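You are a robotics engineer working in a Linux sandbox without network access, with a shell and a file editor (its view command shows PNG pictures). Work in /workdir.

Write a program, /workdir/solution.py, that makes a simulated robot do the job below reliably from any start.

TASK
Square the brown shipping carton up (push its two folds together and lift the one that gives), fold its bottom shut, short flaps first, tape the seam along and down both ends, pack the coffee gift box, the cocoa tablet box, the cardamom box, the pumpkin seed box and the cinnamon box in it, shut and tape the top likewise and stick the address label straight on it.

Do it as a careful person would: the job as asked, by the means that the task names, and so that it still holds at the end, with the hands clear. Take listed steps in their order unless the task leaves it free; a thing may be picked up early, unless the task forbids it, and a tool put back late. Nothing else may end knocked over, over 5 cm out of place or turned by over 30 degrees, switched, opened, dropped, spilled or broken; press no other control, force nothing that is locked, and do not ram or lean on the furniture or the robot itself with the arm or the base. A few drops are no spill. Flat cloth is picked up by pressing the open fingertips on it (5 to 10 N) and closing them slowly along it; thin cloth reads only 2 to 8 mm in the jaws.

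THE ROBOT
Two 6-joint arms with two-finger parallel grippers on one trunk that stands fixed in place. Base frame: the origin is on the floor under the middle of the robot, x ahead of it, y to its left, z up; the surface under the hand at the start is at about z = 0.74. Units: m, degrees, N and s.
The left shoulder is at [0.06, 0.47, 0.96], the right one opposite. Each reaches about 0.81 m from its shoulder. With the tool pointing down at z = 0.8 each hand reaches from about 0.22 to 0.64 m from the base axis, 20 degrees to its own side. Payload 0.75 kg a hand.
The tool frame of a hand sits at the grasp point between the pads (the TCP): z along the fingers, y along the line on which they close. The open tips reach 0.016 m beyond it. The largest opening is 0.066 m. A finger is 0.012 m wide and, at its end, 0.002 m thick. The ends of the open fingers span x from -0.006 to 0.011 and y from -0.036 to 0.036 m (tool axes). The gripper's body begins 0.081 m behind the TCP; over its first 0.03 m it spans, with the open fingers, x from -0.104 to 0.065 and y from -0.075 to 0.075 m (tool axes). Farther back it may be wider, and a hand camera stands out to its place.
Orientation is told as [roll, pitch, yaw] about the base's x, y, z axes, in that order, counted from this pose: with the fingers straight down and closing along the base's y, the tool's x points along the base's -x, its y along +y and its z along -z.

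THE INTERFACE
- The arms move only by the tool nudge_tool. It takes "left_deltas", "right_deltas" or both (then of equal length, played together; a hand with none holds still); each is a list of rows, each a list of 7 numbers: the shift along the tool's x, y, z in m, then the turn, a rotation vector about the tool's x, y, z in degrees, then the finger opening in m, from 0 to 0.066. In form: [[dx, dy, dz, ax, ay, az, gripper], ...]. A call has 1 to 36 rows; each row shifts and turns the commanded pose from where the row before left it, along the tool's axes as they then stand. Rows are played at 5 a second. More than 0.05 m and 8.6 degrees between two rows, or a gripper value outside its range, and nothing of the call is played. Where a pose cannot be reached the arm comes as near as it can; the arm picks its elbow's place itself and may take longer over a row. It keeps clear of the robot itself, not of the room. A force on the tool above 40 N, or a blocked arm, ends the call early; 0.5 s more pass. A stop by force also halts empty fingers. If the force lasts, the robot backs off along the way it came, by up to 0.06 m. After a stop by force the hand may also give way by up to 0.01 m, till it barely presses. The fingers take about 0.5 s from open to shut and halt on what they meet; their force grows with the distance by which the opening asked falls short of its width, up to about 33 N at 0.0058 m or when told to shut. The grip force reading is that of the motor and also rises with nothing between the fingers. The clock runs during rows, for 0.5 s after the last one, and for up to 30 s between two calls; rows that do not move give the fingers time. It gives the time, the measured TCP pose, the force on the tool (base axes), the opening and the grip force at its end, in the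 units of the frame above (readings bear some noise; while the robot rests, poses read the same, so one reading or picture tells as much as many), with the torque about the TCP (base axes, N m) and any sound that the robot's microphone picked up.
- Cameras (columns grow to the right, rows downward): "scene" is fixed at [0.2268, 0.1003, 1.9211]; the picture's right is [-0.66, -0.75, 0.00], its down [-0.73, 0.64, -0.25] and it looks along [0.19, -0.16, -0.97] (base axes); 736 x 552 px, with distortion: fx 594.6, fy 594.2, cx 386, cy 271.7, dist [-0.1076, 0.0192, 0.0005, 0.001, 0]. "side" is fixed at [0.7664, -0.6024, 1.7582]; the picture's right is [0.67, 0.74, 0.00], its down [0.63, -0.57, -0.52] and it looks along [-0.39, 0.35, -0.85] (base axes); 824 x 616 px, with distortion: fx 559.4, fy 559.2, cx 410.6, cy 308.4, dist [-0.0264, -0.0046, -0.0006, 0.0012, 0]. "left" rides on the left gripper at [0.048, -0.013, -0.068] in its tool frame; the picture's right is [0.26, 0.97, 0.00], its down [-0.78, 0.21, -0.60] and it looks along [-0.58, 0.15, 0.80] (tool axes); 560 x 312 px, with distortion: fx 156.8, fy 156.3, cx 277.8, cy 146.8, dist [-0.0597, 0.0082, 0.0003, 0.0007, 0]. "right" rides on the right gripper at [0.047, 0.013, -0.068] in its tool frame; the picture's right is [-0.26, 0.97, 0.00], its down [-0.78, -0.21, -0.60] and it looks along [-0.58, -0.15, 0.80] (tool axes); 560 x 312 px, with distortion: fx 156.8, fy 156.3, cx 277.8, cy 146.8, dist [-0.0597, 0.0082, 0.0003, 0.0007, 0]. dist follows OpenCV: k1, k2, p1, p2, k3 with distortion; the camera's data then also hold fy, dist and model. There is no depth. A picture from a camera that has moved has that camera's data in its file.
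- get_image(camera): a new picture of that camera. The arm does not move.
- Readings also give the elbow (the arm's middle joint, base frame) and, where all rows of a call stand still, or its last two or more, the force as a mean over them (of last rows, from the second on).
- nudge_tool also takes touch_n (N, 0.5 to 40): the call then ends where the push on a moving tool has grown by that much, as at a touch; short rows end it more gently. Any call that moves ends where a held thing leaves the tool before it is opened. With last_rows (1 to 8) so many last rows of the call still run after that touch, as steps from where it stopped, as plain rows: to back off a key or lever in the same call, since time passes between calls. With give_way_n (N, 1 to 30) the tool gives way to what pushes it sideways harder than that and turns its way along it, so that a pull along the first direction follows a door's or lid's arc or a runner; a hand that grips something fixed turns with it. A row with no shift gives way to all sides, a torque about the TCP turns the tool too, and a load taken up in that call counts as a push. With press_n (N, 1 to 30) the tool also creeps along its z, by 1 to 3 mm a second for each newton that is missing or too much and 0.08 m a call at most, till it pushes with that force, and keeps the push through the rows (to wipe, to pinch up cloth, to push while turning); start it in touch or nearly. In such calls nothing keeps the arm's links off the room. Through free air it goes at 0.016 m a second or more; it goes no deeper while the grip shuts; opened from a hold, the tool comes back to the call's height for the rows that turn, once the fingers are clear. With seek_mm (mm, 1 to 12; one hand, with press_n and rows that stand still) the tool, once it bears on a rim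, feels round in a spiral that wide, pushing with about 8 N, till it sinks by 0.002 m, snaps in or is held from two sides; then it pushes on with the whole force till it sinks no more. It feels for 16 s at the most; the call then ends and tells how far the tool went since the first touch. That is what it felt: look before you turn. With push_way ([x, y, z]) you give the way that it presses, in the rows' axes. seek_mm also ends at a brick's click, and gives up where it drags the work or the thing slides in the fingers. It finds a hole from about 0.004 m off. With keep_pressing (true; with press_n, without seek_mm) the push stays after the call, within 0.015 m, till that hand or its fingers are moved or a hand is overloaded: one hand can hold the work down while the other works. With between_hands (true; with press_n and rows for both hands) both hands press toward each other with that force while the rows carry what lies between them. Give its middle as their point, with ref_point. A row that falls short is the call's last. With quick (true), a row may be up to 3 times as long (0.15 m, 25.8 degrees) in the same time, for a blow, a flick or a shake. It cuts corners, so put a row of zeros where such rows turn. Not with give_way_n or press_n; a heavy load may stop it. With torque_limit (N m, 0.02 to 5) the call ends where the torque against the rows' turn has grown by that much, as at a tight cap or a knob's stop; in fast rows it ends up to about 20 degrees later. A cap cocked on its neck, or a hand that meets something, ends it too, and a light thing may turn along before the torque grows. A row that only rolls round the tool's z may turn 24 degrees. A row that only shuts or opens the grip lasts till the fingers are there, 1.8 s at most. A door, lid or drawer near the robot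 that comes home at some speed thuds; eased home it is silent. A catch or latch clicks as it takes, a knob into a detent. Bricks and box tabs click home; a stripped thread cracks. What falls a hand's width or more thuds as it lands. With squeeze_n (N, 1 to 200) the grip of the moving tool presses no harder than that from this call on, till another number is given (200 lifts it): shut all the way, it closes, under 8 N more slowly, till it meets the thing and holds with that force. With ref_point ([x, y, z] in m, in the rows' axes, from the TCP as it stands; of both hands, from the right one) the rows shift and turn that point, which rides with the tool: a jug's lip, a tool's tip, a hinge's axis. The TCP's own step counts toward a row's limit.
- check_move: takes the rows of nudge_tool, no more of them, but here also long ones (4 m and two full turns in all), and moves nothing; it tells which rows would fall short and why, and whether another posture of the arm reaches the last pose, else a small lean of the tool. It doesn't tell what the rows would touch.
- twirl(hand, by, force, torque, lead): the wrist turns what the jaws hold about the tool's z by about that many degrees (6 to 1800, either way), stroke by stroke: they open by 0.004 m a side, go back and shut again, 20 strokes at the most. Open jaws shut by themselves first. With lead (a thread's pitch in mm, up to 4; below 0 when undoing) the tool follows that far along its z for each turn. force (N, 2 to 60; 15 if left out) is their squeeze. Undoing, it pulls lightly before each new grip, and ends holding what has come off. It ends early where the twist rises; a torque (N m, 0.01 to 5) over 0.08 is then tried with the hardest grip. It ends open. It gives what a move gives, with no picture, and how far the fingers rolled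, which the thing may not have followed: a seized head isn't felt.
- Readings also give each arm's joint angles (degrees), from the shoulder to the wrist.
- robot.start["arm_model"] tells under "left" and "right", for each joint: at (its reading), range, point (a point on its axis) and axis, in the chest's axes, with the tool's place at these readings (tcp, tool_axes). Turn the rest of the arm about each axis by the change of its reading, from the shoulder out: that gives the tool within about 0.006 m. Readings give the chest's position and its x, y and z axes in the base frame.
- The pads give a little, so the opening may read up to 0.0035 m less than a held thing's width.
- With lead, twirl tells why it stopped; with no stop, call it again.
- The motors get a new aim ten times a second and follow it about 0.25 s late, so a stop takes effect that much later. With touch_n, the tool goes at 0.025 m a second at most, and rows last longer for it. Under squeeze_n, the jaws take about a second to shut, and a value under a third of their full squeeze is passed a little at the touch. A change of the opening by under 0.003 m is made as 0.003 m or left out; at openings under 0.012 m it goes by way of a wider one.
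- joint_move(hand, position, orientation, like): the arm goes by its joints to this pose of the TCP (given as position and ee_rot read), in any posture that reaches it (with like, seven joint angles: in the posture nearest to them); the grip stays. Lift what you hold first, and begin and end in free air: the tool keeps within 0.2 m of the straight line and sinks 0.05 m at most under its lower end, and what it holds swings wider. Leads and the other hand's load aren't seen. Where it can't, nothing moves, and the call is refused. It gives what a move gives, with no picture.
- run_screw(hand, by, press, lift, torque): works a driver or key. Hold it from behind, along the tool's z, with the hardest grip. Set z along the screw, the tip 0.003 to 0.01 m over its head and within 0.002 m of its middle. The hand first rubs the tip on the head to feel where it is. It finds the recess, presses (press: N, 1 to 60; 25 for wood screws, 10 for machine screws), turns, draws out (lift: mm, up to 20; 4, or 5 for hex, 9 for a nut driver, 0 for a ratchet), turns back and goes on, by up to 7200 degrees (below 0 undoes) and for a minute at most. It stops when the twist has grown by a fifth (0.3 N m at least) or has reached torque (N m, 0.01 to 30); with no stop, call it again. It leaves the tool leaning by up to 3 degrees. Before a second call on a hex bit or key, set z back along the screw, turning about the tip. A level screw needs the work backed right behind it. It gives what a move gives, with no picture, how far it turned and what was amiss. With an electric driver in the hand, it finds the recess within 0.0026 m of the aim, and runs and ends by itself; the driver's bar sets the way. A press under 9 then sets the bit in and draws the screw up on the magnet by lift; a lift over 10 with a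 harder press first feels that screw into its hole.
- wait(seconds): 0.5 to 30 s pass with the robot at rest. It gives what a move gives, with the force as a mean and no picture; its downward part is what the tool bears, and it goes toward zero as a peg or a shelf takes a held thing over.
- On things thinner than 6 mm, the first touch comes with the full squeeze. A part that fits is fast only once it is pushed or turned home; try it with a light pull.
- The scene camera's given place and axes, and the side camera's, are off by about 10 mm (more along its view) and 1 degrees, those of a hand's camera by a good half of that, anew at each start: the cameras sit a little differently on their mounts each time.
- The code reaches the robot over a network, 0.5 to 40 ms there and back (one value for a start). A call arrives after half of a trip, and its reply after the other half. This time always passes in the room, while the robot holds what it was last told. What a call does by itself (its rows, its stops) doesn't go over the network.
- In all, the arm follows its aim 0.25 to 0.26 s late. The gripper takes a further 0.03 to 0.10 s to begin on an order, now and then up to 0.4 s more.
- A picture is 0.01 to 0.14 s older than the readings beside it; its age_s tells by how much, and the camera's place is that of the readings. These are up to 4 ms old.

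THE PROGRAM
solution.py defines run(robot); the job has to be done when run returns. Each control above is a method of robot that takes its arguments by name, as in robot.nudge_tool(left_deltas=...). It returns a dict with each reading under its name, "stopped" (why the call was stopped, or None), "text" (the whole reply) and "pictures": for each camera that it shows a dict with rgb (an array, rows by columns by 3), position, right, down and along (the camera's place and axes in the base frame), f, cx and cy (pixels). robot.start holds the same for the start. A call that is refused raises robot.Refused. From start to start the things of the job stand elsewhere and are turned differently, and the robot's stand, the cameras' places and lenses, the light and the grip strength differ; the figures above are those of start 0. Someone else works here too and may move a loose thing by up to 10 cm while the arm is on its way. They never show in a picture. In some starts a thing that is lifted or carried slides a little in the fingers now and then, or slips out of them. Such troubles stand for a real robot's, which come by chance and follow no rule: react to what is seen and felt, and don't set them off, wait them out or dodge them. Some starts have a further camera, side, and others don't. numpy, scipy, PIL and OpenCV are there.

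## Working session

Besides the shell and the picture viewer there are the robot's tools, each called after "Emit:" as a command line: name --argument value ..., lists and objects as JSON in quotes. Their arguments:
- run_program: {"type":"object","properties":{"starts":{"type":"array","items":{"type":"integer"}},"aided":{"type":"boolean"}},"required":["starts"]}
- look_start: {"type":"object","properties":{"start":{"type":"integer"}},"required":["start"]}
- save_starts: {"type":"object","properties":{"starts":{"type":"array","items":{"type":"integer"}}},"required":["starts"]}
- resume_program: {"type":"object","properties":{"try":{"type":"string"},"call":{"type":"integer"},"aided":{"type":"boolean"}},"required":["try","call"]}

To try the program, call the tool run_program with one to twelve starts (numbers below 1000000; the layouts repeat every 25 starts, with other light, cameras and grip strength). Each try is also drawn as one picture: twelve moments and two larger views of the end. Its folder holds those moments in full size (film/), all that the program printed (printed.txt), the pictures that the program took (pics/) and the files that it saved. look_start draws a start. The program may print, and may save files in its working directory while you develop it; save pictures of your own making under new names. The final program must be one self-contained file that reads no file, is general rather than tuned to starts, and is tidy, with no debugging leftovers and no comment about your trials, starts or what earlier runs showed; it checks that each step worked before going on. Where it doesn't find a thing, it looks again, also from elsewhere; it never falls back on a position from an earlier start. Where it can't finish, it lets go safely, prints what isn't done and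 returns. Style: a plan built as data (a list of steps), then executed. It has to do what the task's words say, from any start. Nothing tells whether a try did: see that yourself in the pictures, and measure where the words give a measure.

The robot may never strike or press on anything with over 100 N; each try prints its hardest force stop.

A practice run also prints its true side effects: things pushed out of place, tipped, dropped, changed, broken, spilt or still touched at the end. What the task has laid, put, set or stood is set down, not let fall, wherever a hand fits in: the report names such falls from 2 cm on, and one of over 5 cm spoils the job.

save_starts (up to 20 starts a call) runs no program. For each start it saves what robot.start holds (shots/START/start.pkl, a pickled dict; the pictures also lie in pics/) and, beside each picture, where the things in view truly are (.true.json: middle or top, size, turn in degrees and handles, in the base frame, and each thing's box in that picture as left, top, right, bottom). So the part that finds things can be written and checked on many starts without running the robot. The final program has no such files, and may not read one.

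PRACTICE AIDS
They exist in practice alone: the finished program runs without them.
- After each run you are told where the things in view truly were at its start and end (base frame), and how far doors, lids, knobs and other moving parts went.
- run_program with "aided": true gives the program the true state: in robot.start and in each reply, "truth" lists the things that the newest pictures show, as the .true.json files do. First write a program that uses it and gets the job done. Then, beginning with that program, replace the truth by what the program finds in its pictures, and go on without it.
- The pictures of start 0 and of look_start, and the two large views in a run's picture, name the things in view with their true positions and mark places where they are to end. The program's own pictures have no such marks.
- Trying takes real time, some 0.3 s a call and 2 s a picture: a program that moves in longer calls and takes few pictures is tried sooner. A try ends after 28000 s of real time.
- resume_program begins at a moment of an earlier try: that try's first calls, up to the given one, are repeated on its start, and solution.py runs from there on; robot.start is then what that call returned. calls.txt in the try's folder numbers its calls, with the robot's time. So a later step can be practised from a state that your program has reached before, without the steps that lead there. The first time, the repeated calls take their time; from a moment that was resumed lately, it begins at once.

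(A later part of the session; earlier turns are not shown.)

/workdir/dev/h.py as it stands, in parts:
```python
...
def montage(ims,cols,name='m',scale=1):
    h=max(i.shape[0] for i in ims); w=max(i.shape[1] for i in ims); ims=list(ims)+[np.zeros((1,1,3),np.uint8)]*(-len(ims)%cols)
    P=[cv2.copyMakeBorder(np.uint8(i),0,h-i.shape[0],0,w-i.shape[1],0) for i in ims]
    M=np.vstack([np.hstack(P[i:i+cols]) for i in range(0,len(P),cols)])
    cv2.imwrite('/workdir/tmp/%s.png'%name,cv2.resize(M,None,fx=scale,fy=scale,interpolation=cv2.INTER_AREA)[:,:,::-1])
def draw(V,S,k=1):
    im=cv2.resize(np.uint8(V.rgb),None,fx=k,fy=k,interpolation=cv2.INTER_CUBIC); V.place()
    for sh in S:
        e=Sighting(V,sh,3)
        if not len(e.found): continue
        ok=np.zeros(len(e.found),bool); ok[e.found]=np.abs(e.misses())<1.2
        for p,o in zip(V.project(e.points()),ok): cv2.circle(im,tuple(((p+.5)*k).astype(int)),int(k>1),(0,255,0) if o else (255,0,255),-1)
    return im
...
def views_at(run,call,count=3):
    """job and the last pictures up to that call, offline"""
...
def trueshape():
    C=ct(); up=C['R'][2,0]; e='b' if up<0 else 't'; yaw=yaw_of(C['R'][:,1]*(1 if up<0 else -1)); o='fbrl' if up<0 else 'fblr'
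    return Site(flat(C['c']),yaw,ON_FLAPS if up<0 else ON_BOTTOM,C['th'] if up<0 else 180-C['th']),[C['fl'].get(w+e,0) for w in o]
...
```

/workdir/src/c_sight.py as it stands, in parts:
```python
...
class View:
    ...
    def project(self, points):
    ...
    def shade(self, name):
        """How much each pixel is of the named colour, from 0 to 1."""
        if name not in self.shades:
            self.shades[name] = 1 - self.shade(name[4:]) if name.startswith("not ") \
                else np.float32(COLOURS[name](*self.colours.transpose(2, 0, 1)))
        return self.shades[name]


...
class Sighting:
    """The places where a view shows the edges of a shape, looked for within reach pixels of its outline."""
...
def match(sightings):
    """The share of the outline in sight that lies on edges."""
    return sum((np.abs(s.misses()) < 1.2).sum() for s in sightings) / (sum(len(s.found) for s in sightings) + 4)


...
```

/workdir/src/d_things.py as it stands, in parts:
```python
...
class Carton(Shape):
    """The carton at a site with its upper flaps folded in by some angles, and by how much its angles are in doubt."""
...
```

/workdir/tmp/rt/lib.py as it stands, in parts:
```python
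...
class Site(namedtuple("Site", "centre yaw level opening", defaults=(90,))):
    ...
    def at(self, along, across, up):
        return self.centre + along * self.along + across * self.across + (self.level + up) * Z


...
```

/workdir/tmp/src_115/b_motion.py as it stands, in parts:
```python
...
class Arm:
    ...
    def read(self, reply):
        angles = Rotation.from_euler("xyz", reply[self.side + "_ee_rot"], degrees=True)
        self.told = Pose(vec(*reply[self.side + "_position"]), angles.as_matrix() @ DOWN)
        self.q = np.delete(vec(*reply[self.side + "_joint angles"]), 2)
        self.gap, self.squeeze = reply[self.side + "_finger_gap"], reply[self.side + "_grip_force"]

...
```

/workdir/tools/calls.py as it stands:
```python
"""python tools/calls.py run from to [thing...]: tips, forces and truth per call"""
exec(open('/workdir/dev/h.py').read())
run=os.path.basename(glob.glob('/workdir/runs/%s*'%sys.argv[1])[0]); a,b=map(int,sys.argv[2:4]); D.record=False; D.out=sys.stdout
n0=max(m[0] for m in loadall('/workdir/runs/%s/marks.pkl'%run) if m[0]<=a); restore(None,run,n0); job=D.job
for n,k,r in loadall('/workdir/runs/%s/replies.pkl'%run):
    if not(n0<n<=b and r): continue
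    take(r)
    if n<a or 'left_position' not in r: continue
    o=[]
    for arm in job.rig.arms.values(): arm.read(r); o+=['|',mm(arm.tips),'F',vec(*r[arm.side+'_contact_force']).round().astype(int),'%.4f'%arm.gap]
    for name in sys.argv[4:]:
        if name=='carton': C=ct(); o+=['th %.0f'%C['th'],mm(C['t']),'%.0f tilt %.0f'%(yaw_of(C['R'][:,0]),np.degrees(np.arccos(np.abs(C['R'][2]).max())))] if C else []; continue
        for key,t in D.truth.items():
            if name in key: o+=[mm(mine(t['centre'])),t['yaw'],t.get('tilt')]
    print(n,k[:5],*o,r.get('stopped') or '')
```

Emit:
run_program --starts '[5,1,21,23,0,7]' --aided true

```text
start 5: the program ran to its end; ended at 228 s after 95 calls; force stops 0; side effects: none; picture: runs/117_start5/film.png
truly, at the start (base frame, m): brown shipping carton middle [0.498, 0.154, 0.742], turned -87.0 degrees; coffee gift box middle [0.571, 0.541, 0.76], turned -14.0 degrees; brown shipping carton inside top [0.454, 0.152, 0.828], turned -87.0 degrees; cocoa tablet box middle [0.489, 0.349, 0.758], turned 142.0 degrees; cardamom box middle [0.39, 0.556, 0.755], turned 162.0 degrees; pumpkin seed box middle [0.459, -0.443, 0.756], turned 77.0 degrees; cinnamon box middle [0.622, -0.407, 0.754], turned 111.0 degrees; address label middle [0.63, 0.41, 0.815], turned -90.0 degrees; brown shipping carton back bottom flap middle [0.412, -0.02, 0.752], turned to 0.0 degrees (shut 90.0, open 0.0); brown shipping carton back wall middle [0.506, -0.016, 0.752], turned to 178.0 degrees (shut 90.0, open 0.0); brown shipping carton front bottom flap middle [0.404, 0.15, 0.742], turned to 0.0 degrees (shut 90.0, open 0.0); brown shipping carton left bottom flap middle [0.407, 0.185, 0.749], turned to 0.0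 degrees (shut 90.0, open 0.0); brown shipping carton back top flap middle [0.599, -0.012, 0.752], turned to 0.0 degrees (shut 90.0, open 0.0); red tape gun middle [0.529, -0.228, 0.769], turned 5.0 degrees; brown shipping carton left wall middle [0.497, 0.189, 0.749], turned to 2.0 degrees (shut 90.0, open 0.0); brown shipping carton left top flap middle [0.587, 0.193, 0.749], turned to 0.0 degrees (shut 90.0, open 0.0)
truly, at the end (base frame, m): brown shipping carton middle [0.337, 0.115, 0.876], turned -82.0 degrees; coffee gift box middle [0.571, 0.541, 0.76], turned -14.0 degrees; brown shipping carton inside top [0.423, 0.127, 0.921], turned -82.0 degrees; cocoa tablet box middle [0.489, 0.349, 0.758], turned 142.0 degrees; cardamom box middle [0.39, 0.556, 0.755], turned 162.0 degrees; pumpkin seed box middle [0.459, -0.443, 0.756], turned 77.0 degrees; cinnamon box middle [0.622, -0.407, 0.754], turned 111.0 degrees; address label middle [0.63, 0.41, 0.815], turned -90.0 degrees; brown shipping carton left bottom flap middle [0.382, 0.173, 0.966], turned to 0.0 degrees (shut 90.0, open 0.0)
truly, parts that move: brown shipping carton back bottom flap turns from 90 (shut) to 0 (open) degrees: 0 at the start, -4.9 to 1.4 on the way, -0.3 at the end; brown shipping carton back wall turns from 90 (shut) to 0 (open) degrees: 178 at the start, 81 to 178 on the way, 144.6 at the end; brown shipping carton front bottom flap turns from 90 (shut) to 0 (open) degrees: 0 at the start, 0 to 0.5 on the way, 0.5 at the end; brown shipping carton left bottom flap turns from 90 (shut) to 0 (open) degrees: 0 at the start, 0 to 0 on the way, 0 at the end; brown shipping carton back top flap turns from 90 (shut) to 0 (open) degrees: 0 at the start, -0.2 to 0.1 on the way,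 -0.2 at the end; brown shipping carton left wall turns from 90 (shut) to 0 (open) degrees: 2 at the start, 2 to 99 on the way, 35.4 at the end; brown shipping carton left top flap turns from 90 (shut) to 0 (open) degrees: 0 at the start, -1.4 to 0 on the way, -1.4 at the end; brown shipping carton front top flap turns from 90 (shut) to 0 (open) degrees: 0 at the start, 0 to 2.2 on the way, 1.1 at the end
Trouble: the flap is not between the fingers
Trouble: the carton does not look as it should
Trouble: the carton does not look as it should

start 1: the program ran to its end; ended at 1332 s after 551 calls; force stops 0; side effects: none; picture: runs/117_start1/film.png
truly, at the start (base frame, m): brown shipping carton middle [0.441, 0.017, 0.742], turned -90.0 degrees; coffee gift box middle [0.525, 0.216, 0.76], turned -79.0 degrees; brown shipping carton inside top [0.396, 0.017, 0.828], turned -90.0 degrees; cocoa tablet box middle [0.59, 0.426, 0.758], turned 82.0 degrees; cardamom box middle [0.403, 0.319, 0.755], turned 40.0 degrees; pumpkin seed box middle [0.46, -0.545, 0.756], turned 85.0 degrees; cinnamon box middle [0.633, -0.53, 0.754], turned -90.0 degrees; address label middle [0.705, 0.259, 0.815], turned -93.0 degrees; brown shipping carton back bottom flap middle [0.346, -0.153, 0.752], turned to 0.0 degrees (shut 90.0, open 0.0); brown shipping carton left wall middle [0.441, 0.052, 0.749], turned to 2.0 degrees (shut 90.0, open 0.0); brown shipping carton right bottom flap middle [0.35, -0.188, 0.745], turned to -0.0 degrees (shut 90.0, open 0.0); brown shipping carton left bottom flap middle [0.351, 0.052, 0.749], turned to 0.0 degrees (shut 90.0, open 0.0); brown shipping carton back wall middle [0.44, -0.153, 0.752], turned to 178.0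 degrees (shut 90.0, open 0.0); brown shipping carton left top flap middle [0.531, 0.051, 0.749], turned to 0.0 degrees (shut 90.0, open 0.0); brown shipping carton right wall middle [0.44, -0.189, 0.745], turned to 2.0 degrees (shut 90.0, open 0.0); brown shipping carton front bottom flap middle [0.347, 0.017, 0.742], turned to 0.0 degrees (shut 90.0, open 0.0)
truly, at the end (base frame, m): brown shipping carton middle [0.364, -0.126, 0.792], turned 162.0 degrees; coffee gift box middle [0.436, -0.104, 0.767], turned -110.0 degrees; brown shipping carton inside top [0.391, -0.043, 0.748], turned 162.0 degrees; cocoa tablet box middle [0.326, -0.067, 0.765], turned 77.0 degrees; cardamom box middle [0.363, 0.011, 0.762], turned 74.0 degrees; pumpkin seed box middle [0.461, -0.017, 0.763], turned -112.0 degrees; cinnamon box middle [0.458, -0.025, 0.793], turned -106.0 degrees; address label middle [0.406, -0.005, 0.845], turned -108.0 degrees
truly, parts that move: brown shipping carton back bottom flap turns from 90 (shut) to 0 (open) degrees: 0 at the start, -4.2 to 90.4 on the way, 90 at the end; brown shipping carton left wall turns from 90 (shut) to 0 (open) degrees: 2 at the start, 2 to 135 on the way, 92 at the end; brown shipping carton right bottom flap turns from 90 (shut) to 0 (open) degrees: -0 at the start, -0.2 to 172 on the way, 89.8 at the end; brown shipping carton left bottom flap turns from 90 (shut) to 0 (open) degrees: 0 at the start, -0.7 to 172 on the way, 89.8 at the end; brown shipping carton back wall turns from 90 (shut) to 0 (open) degrees: 178 at the start, 45 to 178 on the way, 88 at the end; brown shipping carton left top flap turns from 90 (shut) to 0 (open) degrees: 0 at the start, -1.3 to 104.4 on the way, 90 at the end; brown shipping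 carton right wall turns from 90 (shut) to 0 (open) degrees: 2 at the start, 2 to 135 on the way, 92 at the end; brown shipping carton front bottom flap turns from 90 (shut) to 0 (open) degrees: 0 at the start, -0.5 to 90.3 on the way, 90 at the end
Trouble: the tape does not run down both ends

start 21: the program ran to its end; ended at 1114 s after 464 calls; force stops 0; side effects: none; picture: runs/117_start21/film.png
truly, at the start (base frame, m): brown shipping carton middle [0.47, 0.165, 0.742], turned -90.0 degrees; coffee gift box middle [0.366, 0.616, 0.76], turned 128.0 degrees; brown shipping carton inside top [0.425, 0.165, 0.828], turned -90.0 degrees; cocoa tablet box middle [0.543, 0.53, 0.758], turned 120.0 degrees; cardamom box middle [0.441, 0.321, 0.755], turned -99.0 degrees; pumpkin seed box middle [0.384, -0.411, 0.756], turned -163.0 degrees; cinnamon box middle [0.597, -0.351, 0.754], turned 107.0 degrees; address label middle [0.58, 0.41, 0.815], turned -90.0 degrees; brown shipping carton back bottom flap middle [0.376, -0.005, 0.752], turned to 0.0 degrees (shut 90.0, open 0.0); brown shipping carton right bottom flap middle [0.38, -0.04, 0.745], turned to -0.0 degrees (shut 90.0, open 0.0); brown shipping carton back wall middle [0.47, -0.005, 0.752], turned to 178.0 degrees (shut 90.0, open 0.0); brown shipping carton front bottom flap middle [0.376, 0.165, 0.742], turned to 0.0 degrees (shut 90.0, open 0.0); brown shipping carton right wall middle [0.47, -0.04, 0.745], turned to 2.0 degrees (shut 90.0, open 0.0); brown shipping carton left bottom flap middle [0.38, 0.2, 0.749], turned to 0.0 degrees (shut 90.0, open 0.0); label feeder middle [0.606, 0.41, 0.777], turned -90.0 degrees; brown shipping carton left wall middle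 [0.47, 0.2, 0.749], turned to 2.0 degrees (shut 90.0, open 0.0)
truly, at the end (base frame, m): brown shipping carton middle [0.385, -0.112, 0.792], turned 158.0 degrees; coffee gift box middle [0.46, -0.1, 0.767], turned -106.0 degrees; brown shipping carton inside top [0.417, -0.031, 0.748], turned 158.0 degrees; cocoa tablet box middle [0.355, -0.053, 0.765], turned 69.0 degrees; cardamom box middle [0.399, 0.028, 0.762], turned -112.0 degrees; pumpkin seed box middle [0.482, -0.008, 0.763], turned 66.0 degrees; cinnamon box middle [0.48, -0.022, 0.793], turned 68.0 degrees; address label middle [0.435, 0.006, 0.845], turned -112.0 degrees
truly, parts that move: brown shipping carton back bottom flap turns from 90 (shut) to 0 (open) degrees: 0 at the start, -6.2 to 90.4 on the way, 90 at the end; brown shipping carton right bottom flap turns from 90 (shut) to 0 (open) degrees: -0 at the start, -0.1 to 172 on the way, 89.7 at the end; brown shipping carton back wall turns from 90 (shut) to 0 (open) degrees: 178 at the start, 45 to 178 on the way, 88 at the end; brown shipping carton front bottom flap turns from 90 (shut) to 0 (open) degrees: 0 at the start, -0.7 to 90.3 on the way, 90 at the end; brown shipping carton right wall turns from 90 (shut) to 0 (open) degrees: 2 at the start, 2 to 135 on the way, 92 at the end; brown shipping carton left bottom flap turns from 90 (shut) to 0 (open) degrees: 0 at the start, -1.4 to 172 on the way, 89.7 at the end; brown shipping carton left wall turns from 90 (shut) to 0 (open) degrees: 2 at the start, 2 to 135 on the way, 92 at the end; brown shipping carton left top flap turns from 90 (shut) to 0 (open) degrees: 0 at the start, -1.1 to 103.3 on the way, 90 at the end

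start 23: the program ran to its end; ended at 1094 s after 450 calls; force stops 0; side effects: none; picture: runs/117_start23/film.png
truly, at the start (base frame, m): coffee gift box middle [0.448, 0.207, 0.76], turned 108.0 degrees; brown shipping carton inside top [0.425, 0.015, 0.828], turned -90.0 degrees; cocoa tablet box middle [0.479, 0.324, 0.758], turned 45.0 degrees; cardamom box middle [0.384, 0.423, 0.755], turned -172.0 degrees; pumpkin seed box middle [0.338, -0.568, 0.756], turned 60.0 degrees; cinnamon box middle [0.554, -0.558, 0.754], turned -162.0 degrees; address label middle [0.58, 0.26, 0.815], turned -90.0 degrees; brown shipping carton back bottom flap middle [0.376, -0.155, 0.752], turned to 0.0 degrees (shut 90.0, open 0.0); brown shipping carton right bottom flap middle [0.38, -0.19, 0.745], turned to -0.0 degrees (shut 90.0, open 0.0); brown shipping carton back wall middle [0.47, -0.155, 0.752], turned to 178.0 degrees (shut 90.0, open 0.0); brown shipping carton right wall middle [0.47, -0.19, 0.745], turned to 2.0 degrees (shut 90.0, open 0.0); brown shipping carton front bottom flap middle [0.376, 0.015, 0.742], turned to 0.0 degrees (shut 90.0, open 0.0); brown shipping carton left bottom flap middle [0.38, 0.05, 0.749], turned to 0.0 degrees (shut 90.0, open 0.0); brown shipping carton left wall middle [0.47, 0.05, 0.749], turned to 2.0 degrees (shut 90.0, open 0.0); brown shipping carton back top flap middle [0.564, -0.155, 0.752], turned to 0.0 degrees (shut 90.0, open 0.0); brown shipping carton right top flap middle [0.56, -0.19, 0.745], turned to -0.0 degrees (shut 90.0, open 0.0)
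truly, at the end (base frame, m): brown shipping carton middle [0.41, -0.151, 0.792], turned 159.0 degrees; coffee gift box middle [0.479, -0.134, 0.767], turned 73.0 degrees; brown shipping carton inside top [0.442, -0.07, 0.748], turned 159.0 degrees; cocoa tablet box middle [0.371, -0.092, 0.765], turned -108.0 degrees; pumpkin seed box middle [0.513, -0.047, 0.763], turned -111.0 degrees; cinnamon box middle [0.505, -0.059, 0.793], turned -111.0 degrees; address label middle [0.46, -0.037, 0.845], turned -111.0 degrees
truly, parts that move: brown shipping carton back bottom flap turns from 90 (shut) to 0 (open) degrees: 0 at the start, -4 to 90.4 on the way, 90 at the end; brown shipping carton right bottom flap turns from 90 (shut) to 0 (open) degrees: -0 at the start, -0 to 172 on the way, 89.8 at the end; brown shipping carton back wall turns from 90 (shut) to 0 (open) degrees: 178 at the start, 45 to 178 on the way, 88 at the end; brown shipping carton right wall turns from 90 (shut) to 0 (open) degrees: 2 at the start, 2 to 135 on the way, 92 at the end; brown shipping carton front bottom flap turns from 90 (shut) to 0 (open) degrees: 0 at the start, -1.4 to 90.4 on the way, 90 at the end; brown shipping carton left bottom flap turns from 90 (shut) to 0 (open) degrees: 0 at the start, -0.7 to 172 on the way, 89.7 at the end; brown shipping carton left wall turns from 90 (shut) to 0 (open) degrees: 2 at the start, 2 to 135 on the way, 92 at the end; brown shipping carton back top flap turns from 90 (shut) to 0 (open) degrees: 0 at the start, -1 to 90.3 on the way, 90.3 at the end

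start 0: the program ran to its end; ended at 1125 s after 474 calls; force stops 0; side effects: none; picture: runs/117_start0/film.png
truly, at the start (base frame, m): coffee gift box middle [0.403, 0.417, 0.76], turned -174.0 degrees; brown shipping carton inside top [0.425, -0.035, 0.828], turned -90.0 degrees; cocoa tablet box middle [0.345, 0.258, 0.758], turned -48.0 degrees; cardamom box middle [0.481, 0.371, 0.755], turned 174.0 degrees; pumpkin seed box middle [0.378, -0.599, 0.756], turned -132.0 degrees; cinnamon box middle [0.569, -0.592, 0.754], turned 11.0 degrees; address label middle [0.58, 0.21, 0.815], turned -90.0 degrees; brown shipping carton back bottom flap middle [0.376, -0.205, 0.752], turned to 0.0 degrees (shut 90.0, open 0.0); brown shipping carton left bottom flap middle [0.38, 0.0, 0.749], turned to 0.0 degrees (shut 90.0, open 0.0); brown shipping carton right bottom flap middle [0.38, -0.24, 0.745], turned to -0.0 degrees (shut 90.0, open 0.0); brown shipping carton back wall middle [0.47, -0.205, 0.752], turned to 178.0 degrees (shut 90.0, open 0.0); brown shipping carton right wall middle [0.47, -0.24, 0.745], turned to 2.0 degrees (shut 90.0, open 0.0); brown shipping carton front bottom flap middle [0.376, -0.035, 0.742], turned to 0.0 degrees (shut 90.0, open 0.0); brown shipping carton left wall middle [0.47, 0.0, 0.749], turned to 2.0 degrees (shut 90.0, open 0.0); brown shipping carton back top flap middle [0.564, -0.205, 0.752], turned to 0.0 degrees (shut 90.0, open 0.0); brown shipping carton right top flap middle [0.56, -0.24, 0.745], turned to -0.0 degrees (shut 90.0, open 0.0)
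truly, at the end (base frame, m): brown shipping carton middle [0.386, -0.125, 0.792], turned 160.0 degrees; coffee gift box middle [0.458, -0.111, 0.767], turned -111.0 degrees; brown shipping carton inside top [0.416, -0.044, 0.748], turned 160.0 degrees; cocoa tablet box middle [0.352, -0.069, 0.765], turned -109.0 degrees; cardamom box middle [0.387, 0.012, 0.762], turned -109.0 degrees; pumpkin seed box middle [0.488, -0.016, 0.763], turned 67.0 degrees; cinnamon box middle [0.479, -0.026, 0.793], turned -109.0 degrees; address label middle [0.434, -0.007, 0.845], turned -110.0 degrees; red tape gun middle [0.467, -0.435, 0.769], turned -13.0 degrees
truly, parts that move: brown shipping carton back bottom flap turns from 90 (shut) to 0 (open) degrees: 0 at the start, -7.4 to 90.3 on the way, 90 at the end; brown shipping carton left bottom flap turns from 90 (shut) to 0 (open) degrees: 0 at the start, -0.3 to 172 on the way, 89.7 at the end; brown shipping carton right bottom flap turns from 90 (shut) to 0 (open) degrees: -0 at the start, -0.1 to 172 on the way, 89.7 at the end; brown shipping carton back wall turns from 90 (shut) to 0 (open) degrees: 178 at the start, 45 to 178 on the way, 88 at the end; brown shipping carton right wall turns from 90 (shut) to 0 (open) degrees: 2 at the start, 2 to 135 on the way, 92 at the end; brown shipping carton front bottom flap turns from 90 (shut) to 0 (open) degrees: 0 at the start, -1.4 to 90.3 on the way, 90 at the end; brown shipping carton left wall turns from 90 (shut) to 0 (open) degrees: 2 at the start, 2 to 135 on the way, 92 at the end; brown shipping carton back top flap turns from 90 (shut) to 0 (open) degrees: 0 at the start, -1.1 to 90.3 on the way, 90.3 at the end

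start 7: the program ran to its end; ended at 1125 s after 468 calls; force stops 0; side effects: none; picture: runs/117_start7/film.png
truly, at the start (base frame, m): coffee gift box middle [0.415, 0.403, 0.76], turned 98.0 degrees; brown shipping carton inside top [0.475, -0.035, 0.828], turned -90.0 degrees; cocoa tablet box middle [0.387, 0.152, 0.758], turned -13.0 degrees; cardamom box middle [0.532, 0.147, 0.755], turned -8.0 degrees; pumpkin seed box middle [0.389, -0.602, 0.756], turned -172.0 degrees; cinnamon box middle [0.543, -0.609, 0.754], turned -14.0 degrees; address label middle [0.63, 0.21, 0.815], turned -90.0 degrees; brown shipping carton left bottom flap middle [0.43, 0.0, 0.749], turned to 0.0 degrees (shut 90.0, open 0.0); brown shipping carton back bottom flap middle [0.426, -0.205, 0.752], turned to 0.0 degrees (shut 90.0, open 0.0); brown shipping carton front bottom flap middle [0.426, -0.035, 0.742], turned to 0.0 degrees (shut 90.0, open 0.0); brown shipping carton right bottom flap middle [0.43, -0.24, 0.745], turned to -0.0 degrees (shut 90.0, open 0.0); brown shipping carton left wall middle [0.52, 0.0, 0.749], turned to 2.0 degrees (shut 90.0, open 0.0); brown shipping carton back wall middle [0.52, -0.205, 0.752], turned to 178.0 degrees (shut 90.0, open 0.0); brown shipping carton right wall middle [0.52, -0.24, 0.745], turned to 2.0 degrees (shut 90.0, open 0.0)
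truly, at the end (base frame, m): brown shipping carton middle [0.395, -0.134, 0.792], turned 154.0 degrees; brown shipping carton inside top [0.433, -0.056, 0.748], turned 154.0 degrees; cocoa tablet box middle [0.365, -0.075, 0.765], turned -117.0 degrees; cardamom box middle [0.414, -0.003, 0.762], turned 65.0 degrees; pumpkin seed box middle [0.507, -0.037, 0.763], turned 62.0 degrees; cinnamon box middle [0.496, -0.049, 0.793], turned 65.0 degrees; address label middle [0.454, -0.023, 0.845], turned -117.0 degrees
truly, parts that move: brown shipping carton left bottom flap turns from 90 (shut) to 0 (open) degrees: 0 at the start, -2.9 to 169 on the way, 89.7 at the end; brown shipping carton back bottom flap turns from 90 (shut) to 0 (open) degrees: 0 at the start, -7.2 to 90.3 on the way, 90 at the end; brown shipping carton front bottom flap turns from 90 (shut) to 0 (open) degrees: 0 at the start, -2.2 to 90.3 on the way, 90 at the end; brown shipping carton right bottom flap turns from 90 (shut) to 0 (open) degrees: -0 at the start, -0.2 to 172 on the way, 89.8 at the end; brown shipping carton left wall turns from 90 (shut) to 0 (open) degrees: 2 at the start, 2 to 135 on the way, 92 at the end; brown shipping carton back wall turns from 90 (shut) to 0 (open) degrees: 178 at the start, 45 to 178 on the way, 88 at the end; brown shipping carton right wall turns from 90 (shut) to 0 (open) degrees: 2 at the start, 2 to 135 on the way, 92 at the end; brown shipping carton left top flap turns from 90 (shut) to 0 (open) degrees: 0 at the start, -1.3 to 107 on the way, 89.8 at the end
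```

```bash
cd /workdir; python tools/brief.py 117 5
```

```text
== 117_start0
   tape_near_end:SND 413 snap rip snap rip; label 0.95 [-2 40] -0.46; The carton is done | last rub_label
== 117_start1
    orange [0. 0.01 0.01 0.16]
  @ check_tape 420
      seen 421 [419 -48] [162 87 90 90 90 90] err [-3 1] yaw -0.1 th -4.5 match 0.81
      orange [0.24 0.23 0.23 0.22 0.22 0.22 0.22 0.22 0.21 0.21 0.19 0.18]
      orange [0. 0.01 0.01 0.16]
      orange [0.22 0.2 0.2 0.21]
     TROUBLE 425 check_tape the tape does not run down both ends
     at 425 STALE th=92 c [422 -49 792] yaw=-17.6 roll=180 lb=90 rb=90 ft=90 lt=90 rt=90 lag [0 4 4] [0 0 1]
   label 0.95 [1 41] 0.29; The carton is done | last rub_label
== 117_start5
  @ stand_carton_up 47
      seen 47 [492 139] [2 31 0 0 0 0] err [0 0] yaw -0.1 th 0.6 match 0.87 0.73 0.90
      seen 47 [492 140] [2 3 0 0 0 0] err [0 1] yaw 0.1 th -27.3 match 0.76 0.53 0.40
     done 3s 47 th=31 o [492 139 742] yaw=1.9 roll=90 lag [1 -3 -2] [-3 0 0]
     pinch 0.0000 51 th=24 o [497 144 742] yaw=0.5 roll=90 lag [-1 -2 -2] [3 -4 2]
     TROUBLE 51 stand_carton_up the flap is not between the fingers
     at 51 th=24 o [497 144 742] yaw=0.5 roll=90 lag [-1 -2 -2] [3 -4 2]
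  @ stand_carton_up 63
     hang [390 30 0] 67 th=42 c [386 70 902] yaw=96.3 tilt=11 roll=11 lag [-4 1 -2] [-3 0 7]
     up 0.004 71 th=35 c [392 56 876] yaw=97.8 roll=0 lag [-4 1 -2] [-2 1 15]
      seen 77 [328 -13] [85 13 0 2 0 2] err [-64 -69] yaw -12.4 th -22.7 match 0.29 0.07 0.00
      seen 77 [417 -58] [100 38 1 8 -1 3] err [25 -113] yaw 2.0 th 3.1 match 0.24 0.36 0.28
      seen 77 [466 139] [9 32 0 0 0 0] err [74 83] yaw -89.3 th -3.3 match 0.24 0.30 0.25
     TROUBLE 77 stand_carton_up the carton does not look as it should
     at 77 th=35 c [392 55 876] yaw=97.9 roll=0 lag [-1 0 -1] [-4 0 0]
  @ review 84
     done 0s 84 th=35 c [392 55 876] yaw=98.1 roll=0 lag [-1 1 0] [-3 3 -3]
      seen 88 [465 143] [8 12 0 0 0 0] err [73 88] yaw -89.6 th -23.7 match 0.19 0.26 0.18
      seen 88 [489 4] [12 17 0 0 0 0] err [97 -52] yaw -85.6 th -18.0 match 0.09 0.30 0.16
      seen 88 [466 138] [8 33 0 0 0 0] err [74 83] yaw -89.4 th -2.0 match 0.24 0.29 0.24
     TROUBLE 88 review the carton does not look as it should
     at 88 th=35 c [392 55 876] yaw=97.9 roll=0 lag [-2 -1 -1] [-4 -1 -2]
    | last let_go
== 117_start7
   tape_near_end:SND 408 snap rip snap rip; label 0.95 [-2 39] -0.99; The carton is done | last rub_label
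== 117_start21
    confirm 31 coff hand 0.02;  confirm 31 coff hand 0.04;  confirm 31 coff hand 0.05;  confirm 31 coff hand 0.04;  confirm 31 coff hand 0.05;  confirm 428 addr hand 0.61; label 0.95 [-1 42] -0.61; The carton is done | last rub_label
== 117_start23
   roll_carton:REACH 202;  confirm 222 coff hand 0.66; label 0.95 [-3 38] 0.34; The carton is done | last rub_label
```

```bash
cd /workdir && ls runs/117_start5/*.jpg runs/117_start1/tape*.jpg | tr '\n' ' '; cat > tmp/m.py <<'EOF'
exec(open('/workdir/dev/h.py').read())
job,V=views_at('117_start5',77,3); s,fl=trueshape(); sh=Carton(s); print(s)
v=V[0]; u,w=v.project(s.at(0,0,0)).astype(int); c=np.s_[max(w-150,0):w+150,u-160:u+160]
print([round(match([Sighting(x,sh,3)]),2) for x in V])
montage([draw(v,[sh])[c],np.dstack([v.shade('card')[c]*255*(.5+.5*v.shades['clear'][c])]*3),cv2.imread('runs/117_start1/tape423.jpg')[:,100:460,::-1]],3,scale=1.2)
EOF
python tmp/m.py; python tools/calls.py 117_start5 48 51 carton | cut -c1-170; python tools/calls.py 117_start5 64 72 carton | cut -c1-170
```

```text
runs/117_start1/tape182.jpg runs/117_start1/tape184.jpg runs/117_start1/tape185.jpg runs/117_start1/tape421.jpg runs/117_start1/tape423.jpg runs/117_start1/tape424.jpg runs/117_start1/tape507.jpg runs/117_start1/tape509.jpg runs/117_start1/tape510.jpg runs/117_start5/fit047.jpg runs/117_start5/fit062.jpg runs/117_start5/fit077.jpg runs/117_start5/fit088.jpg Site(centre=array([0.3918, 0.0555, 0.    ]), yaw=97.8957445068195, level=0.876, opening=35.4)
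[np.float64(0.4), np.float64(0.73), np.float64(0.63)]
48 nudge | [ 290  308 1072] F [ 5 -3  2] 0.0660 | [373  14 852] F [2 1 4] 0.0660 th 31 [492 139 742] 2 tilt 0 
49 nudge | [ 289  308 1072] F [ 4 -3  0] 0.0660 | [371   7 847] F [ 7  8 -5] 0.0660 th 31 [492 139 742] 2 tilt 0 
50 nudge | [ 289  308 1072] F [ 4 -3  1] 0.0660 | [373   7 853] F [-1  0 -6] 0.0660 th 31 [492 139 742] 2 tilt 0 
51 nudge | [ 289  308 1072] F [ 5 -3  0] 0.0660 | [464  51 916] F [-1  0 -7] 0.0000 th 24 [497 144 742] 0 tilt 0 
64 nudge | [ 213  566 1062] F [4 2 4] 0.0660 | [380  16 843] F [3 0 4] 0.0657 th 24 [497 144 742] 1 tilt 0 
65 nudge | [ 213  566 1062] F [3 1 3] 0.0660 | [375  16 834] F [2 1 4] 0.0657 th 24 [497 144 742] 1 tilt 0 
66 nudge | [ 212  566 1061] F [4 1 2] 0.0660 | [452  59 888] F [-1  0 -7] 0.0026 th 13 [528 163 799] 2 tilt 26 
67 nudge | [ 212  565 1061] F [4 2 0] 0.0660 | [ 441   57 1013] F [-13  -9   0] 0.0026 th 42 [322 126 910] 77 tilt 11 
68 nudge | [ 212  565 1061] F [3 2 1] 0.0660 | [ 440   59 1001] F [-6 -4  2] 0.0030 th 42 [322 118 890] 59 tilt 7 
69 nudge | [ 212  565 1061] F [3 1 2] 0.0660 | [442  58 995] F [1 2 6] 0.0026 th 41 [324 113 882] 49 tilt 5 
70 nudge | [ 212  565 1061] F [3 1 0] 0.0660 | [442  58 985] F [-10  -7   2] 0.0026 th 35 [332 118 876] -163 tilt 0 
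71 nudge | [ 212  565 1061] F [2 2 1] 0.0660 | [442  58 985] F [-12  -9   5] 0.0026 th 35 [332 118 876] -175 tilt 0 
72 nudge | [ 212  565 1061] F [3 2 1] 0.0660 | [441  58 986] F [-9 -8 -3] 0.0297 th 35 [332 118 876] -157 tilt 0 
```

View /workdir/tmp/m.png

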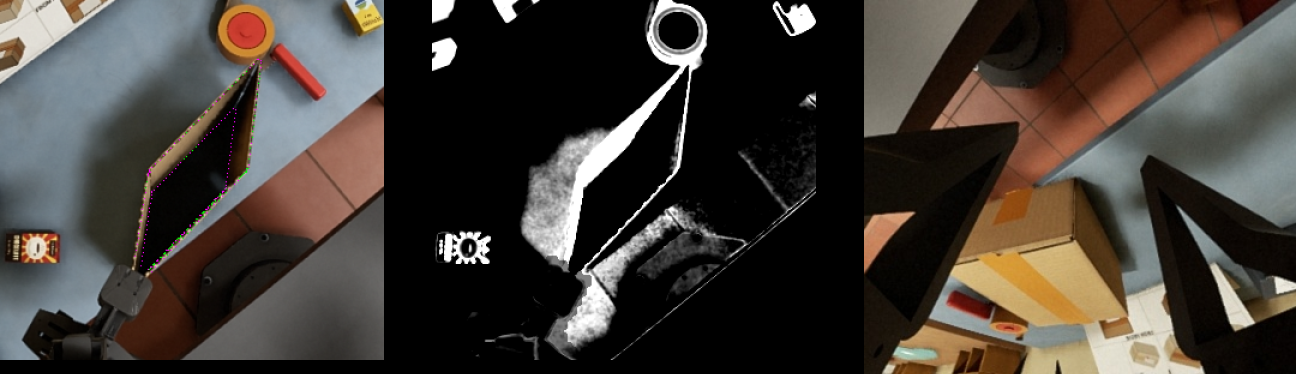

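```bash
cd /workdir; wc -l src/*.py; cat src/e_job.py
```

```text
   154 src/a_geometry.py
   343 src/b_motion.py
   285 src/c_sight.py
   190 src/d_things.py
   156 src/e_job.py
   172 src/f_square.py
   124 src/g_fold.py
   233 src/h_tape.py
   173 src/i_pack.py
    98 src/j_label.py
   105 src/z_plan.py
  2033 total


# --------------------------------------------------------------------------- the job and its survey

SURVEY = ((0, 35, 75, 55, 80, 115), (-5, 10, 120, 65, 80, -30), (50, 45, 45, 0, 95, 15),
          (45, 0, 130, 25, 10, -20), (80, 55, 30, -45, 105, -100), (80, 5, 125, -65, 55, -75))
FOUND, SURE = 0.55, 0.78  # shares of a thing's outline or look that match
CROSS = np.array([Z, X + Z, Z - X])  # the middle and both ends of a block's top
Taken = namedtuple("Taken", "arm name pose")


class Job:
    """The robot and what is known of the things."""
    site = property(lambda self: self.carton.site)

    def __init__(self, robot):
        self.rig = Rig(robot)
        self.eyes = Eyes(self.rig)
        self.near_edge = None  # of the table
        self.carton = None
        self.loose = {"tape gun": Shape(lying_gun, ("red", "not red"), (0.45, 0, 0), LOOSE),
                      "address label": Shape(lying_label, ("white", "not white"), (0.45, 0, 0), LOOSE),
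                      **{name: Shape(partial(lying_box, box.size), ("not table", "table"), (0.45, 0, 0), LOOSE)
                         for name, box in BOXES.items()}}  # what lies on the table
        self.taken = None  # which arm holds which of these, and in what pose it took it
        self.stroke = None  # of the tape gun
        self.gun_place = None  # the pose in which it was taken, till it lies there again

    def obstacles(self, names):
        """The blocks that those loose things take up; the label stands for its feeder."""
        bulk = {"address label": standing_feeder, "tape gun": partial(lying_gun, blocks=GUN_BULK)}
        return np.vstack([np.zeros((0, 4, 3))] + [bulk.get(name, self.loose[name].build)(*self.loose[name].value) for name in names])

    def all_but(self, name):
        return np.vstack([self.obstacles(self.loose.keys() - {name}), self.carton.blocks, [PLATE]])

    def room_for(self, site, left=None, right=None, margin=0.015):
        """The nearest site to that one where the carton, and hands in those poses, are in reach and clear of the loose things."""
        hands = [(arm, pose) for arm, pose in zip(self.rig.arms.values(), (left, right)) if pose]
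        blocks = np.vstack([Carton(site).blocks] + [hand_at(pose) for _, pose in hands])
        shifts = grid(np.arange(-0.08, 0.035, 0.01), np.arange(-0.08, 0.145, 0.01), [0])
        shifts = shifts[site.centre[0] + shifts[:, 0] > self.near_edge + 0.075]
        strain = vec(*(sum(arm.strain(shifted(pose, shift)) for arm, pose in hands) for shift in shifts))
        room = np.minimum(clearance(blocks, np.vstack([self.obstacles(self.loose), [PLATE]]), shifts), margin)
        return site._replace(centre=site.centre + shifts[np.argmin(np.linalg.norm(shifts * (1.5, 1, 1), axis=1) + 3 * strain - 10 * room)])

    def inspect(self, *shapes, far=0.12, turn=32):
        """Look at the carton from both hands and from above, and keep the shape that suits best; returns the view from above."""
        self.rig.swing(*(Pose(vec(0.29, -0.02 - 0.33 * arm.sign, 1.09), rot_z(68 * arm.sign) @ DOWN, OPEN)
                         for arm in self.rig.arms.values()))
        views = [self.eyes.look(camera) for camera in ("scene", *SIDES)]

        def suits(shape):
            search(views[0], shape, around(shape, far, 0.01, turn, 4), 0.01)
            sightings = fit([(view, shape) for view in views], [shape, *(view.guesses[-1] for view in views[1:])], (10, 5, 3))
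            report(self, shape, views, sightings)
            return match(sightings)

        merits = [suits(shape) for shape in shapes]
        require(max(merits) > 0.4, "the carton does not look as it should")
        self.carton = shapes[np.argmax(merits)]
        self.update(views[0])
        return views[0]

    def glance(self, flaps=SHUT):
        """Follow up from above where the standing carton has slid to; returns the view, if the carton shows in it."""
        view, shape = self.eyes.look(), Carton(self.site, flaps, 1, 0)
        sightings = fit([(view, shape)], [shape], (16, 8, 3))
        report(self, shape, [view], sightings)
        if match(sightings) > 0.4:
            self.carton = shape
            return view
        return None

    def match_at(self, view, name, places):
        """Put a loose thing at that one of the places which suits the view best; returns how well it does, and the place."""
        shape = self.loose[name]
        merit = recognise(view, shape, printed(name), places) if name in BOXES else search(view, shape, places, 0.007)
        return merit, tuple(shape.value)

    def all_over(self, view, name):
        """The places on the table where the view has the colour of a loose thing."""
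        spots = partial(spots_of, view, self.carton.blocks, self.near_edge)
        if name in BOXES:
            return turned(spots("not table", TABLE + BOXES[name].size[2]), np.arange(0, 360, 12))
        if name == "tape gun":
            return turned(spots("red", 0.78), np.arange(0, 360, 8))
        return turned(spots("white", 0.815), np.arange(90, 270, 8))

    def find(self, view, name):
        """Look for a loose thing where it was, and then all over the table; returns whether it shows."""
        shape, before = self.loose[name], self.loose[name].value.copy()
        merit, place = self.match_at(view, name, around(shape, 0.012, 0.004, 12, 4))
        confirmed(self, name, view, merit)
        if merit < SURE:
            merit, place = max((merit, place), self.match_at(view, name, self.all_over(view, name)))
        put(shape, place if merit > FOUND else before)
        return merit > FOUND

    def update(self, view):
        """Follow up the loose things whose places are in sight; returns those found."""
        return [name for name, shape in self.loose.items()
                if view.shows(shape.blocks[0, 0] + CROSS @ shape.blocks[0, 1:]).all() and self.find(view, name)]

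    def hover_over(self, name, arm, grasp, height):
        """Bring the hand over a loose thing, wherever it has been put meanwhile; returns the pose in which to take it."""
        shape, move = self.loose[name], partial(self.rig.swing_one, arm)
        for _ in range(4):
            move(PARKED)
            view = self.eyes.look()
            if name not in self.update(view):
                self.find(view, name)
            aimed, centre, yaw = grasp(shape), shape.centre, shape.yaw
            move([backed(aimed, 0.12), backed(aimed, height)])
            self.rig.settle(arm.side)
            view = self.eyes.look(arm.side)
            if self.find(view, name) and norm(shape.centre - centre) < 0.025 and abs(wrap(shape.yaw - yaw)) < 20:
                seen(self, name, view)
                turn = rot_z(shape.yaw - yaw)
                return Pose(shape.centre + turn @ (aimed.p - centre), turn @ aimed.R, aimed.gap)
            move(backed(aimed, 0.12))
        raise Trouble(f"the {name} is not to be found")


def survey(job):
    """Find the things and, from pictures of them in many postures, the faults of the arms and cameras."""
    rig, eyes = job.rig, job.eyes
    rig.swing(PARKED, PARKED)
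    before = eyes.look()
    job.near_edge, job.carton = table_edge(before), Carton(Site(vec(0.45, 0.05, 0), 0, LYING, 2), wall_doubt=0)
    search(before, job.carton, around(job.carton, 0.24, 0.015, 44, 4), 0.012)
    require(match(fit([(before, job.carton)], [job.carton, eyes.scene], (8, 4, 3))) > 0.5, "the flat carton is not to be seen")
    marks = [job.carton] + [shape for name, shape in job.loose.items() if job.find(before, name)]
    views = []
    for side in SIDES:
        for q in SURVEY:
            rig.swing(**{side: Posture(q)})
            views.append(eyes.look(side))
        rig.swing(**{side: PARKED})
    after = eyes.look()
    marks = [shape for shape in marks if match([Sighting(after, shape, 3)]) > 0.8 * match([Sighting(before, shape, 3)])]
    require(job.carton in marks, "the carton has been moved")
    require(calibrate(job, views, after, marks), "the pictures from the hands do not agree with the one from above")
    job.near_edge = table_edge(after)
    for name in job.loose:
        require(any(job.find(view, name) for view in [after] + views), f"the {name} is not to be seen")


def calibrate(job, views, scene, marks):
    arms, fingers = job.rig.arms.values(), [(view, Fingers()) for view in views]
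    fit(fingers, [arm.mount for arm in arms], (22, 12, 5))
    guesses = [job.eyes.scene, *marks, *(guess for arm in arms for guess in (arm.offsets, arm.seat))]
    fit([(view, job.carton) for view in views] + [(scene, shape) for shape in marks], guesses, (36, 20, 10))
    guesses += [arm.mount for arm in arms] + [view.guesses[-1] for view in views]
    sightings = fit([(view, shape) for view in views + [scene] for shape in marks] + fingers, guesses, (6, 3))
    return all(match([s for s in sightings if s.view.arm is arm and s.shape is job.carton]) > 0.5 for arm in arms)
```

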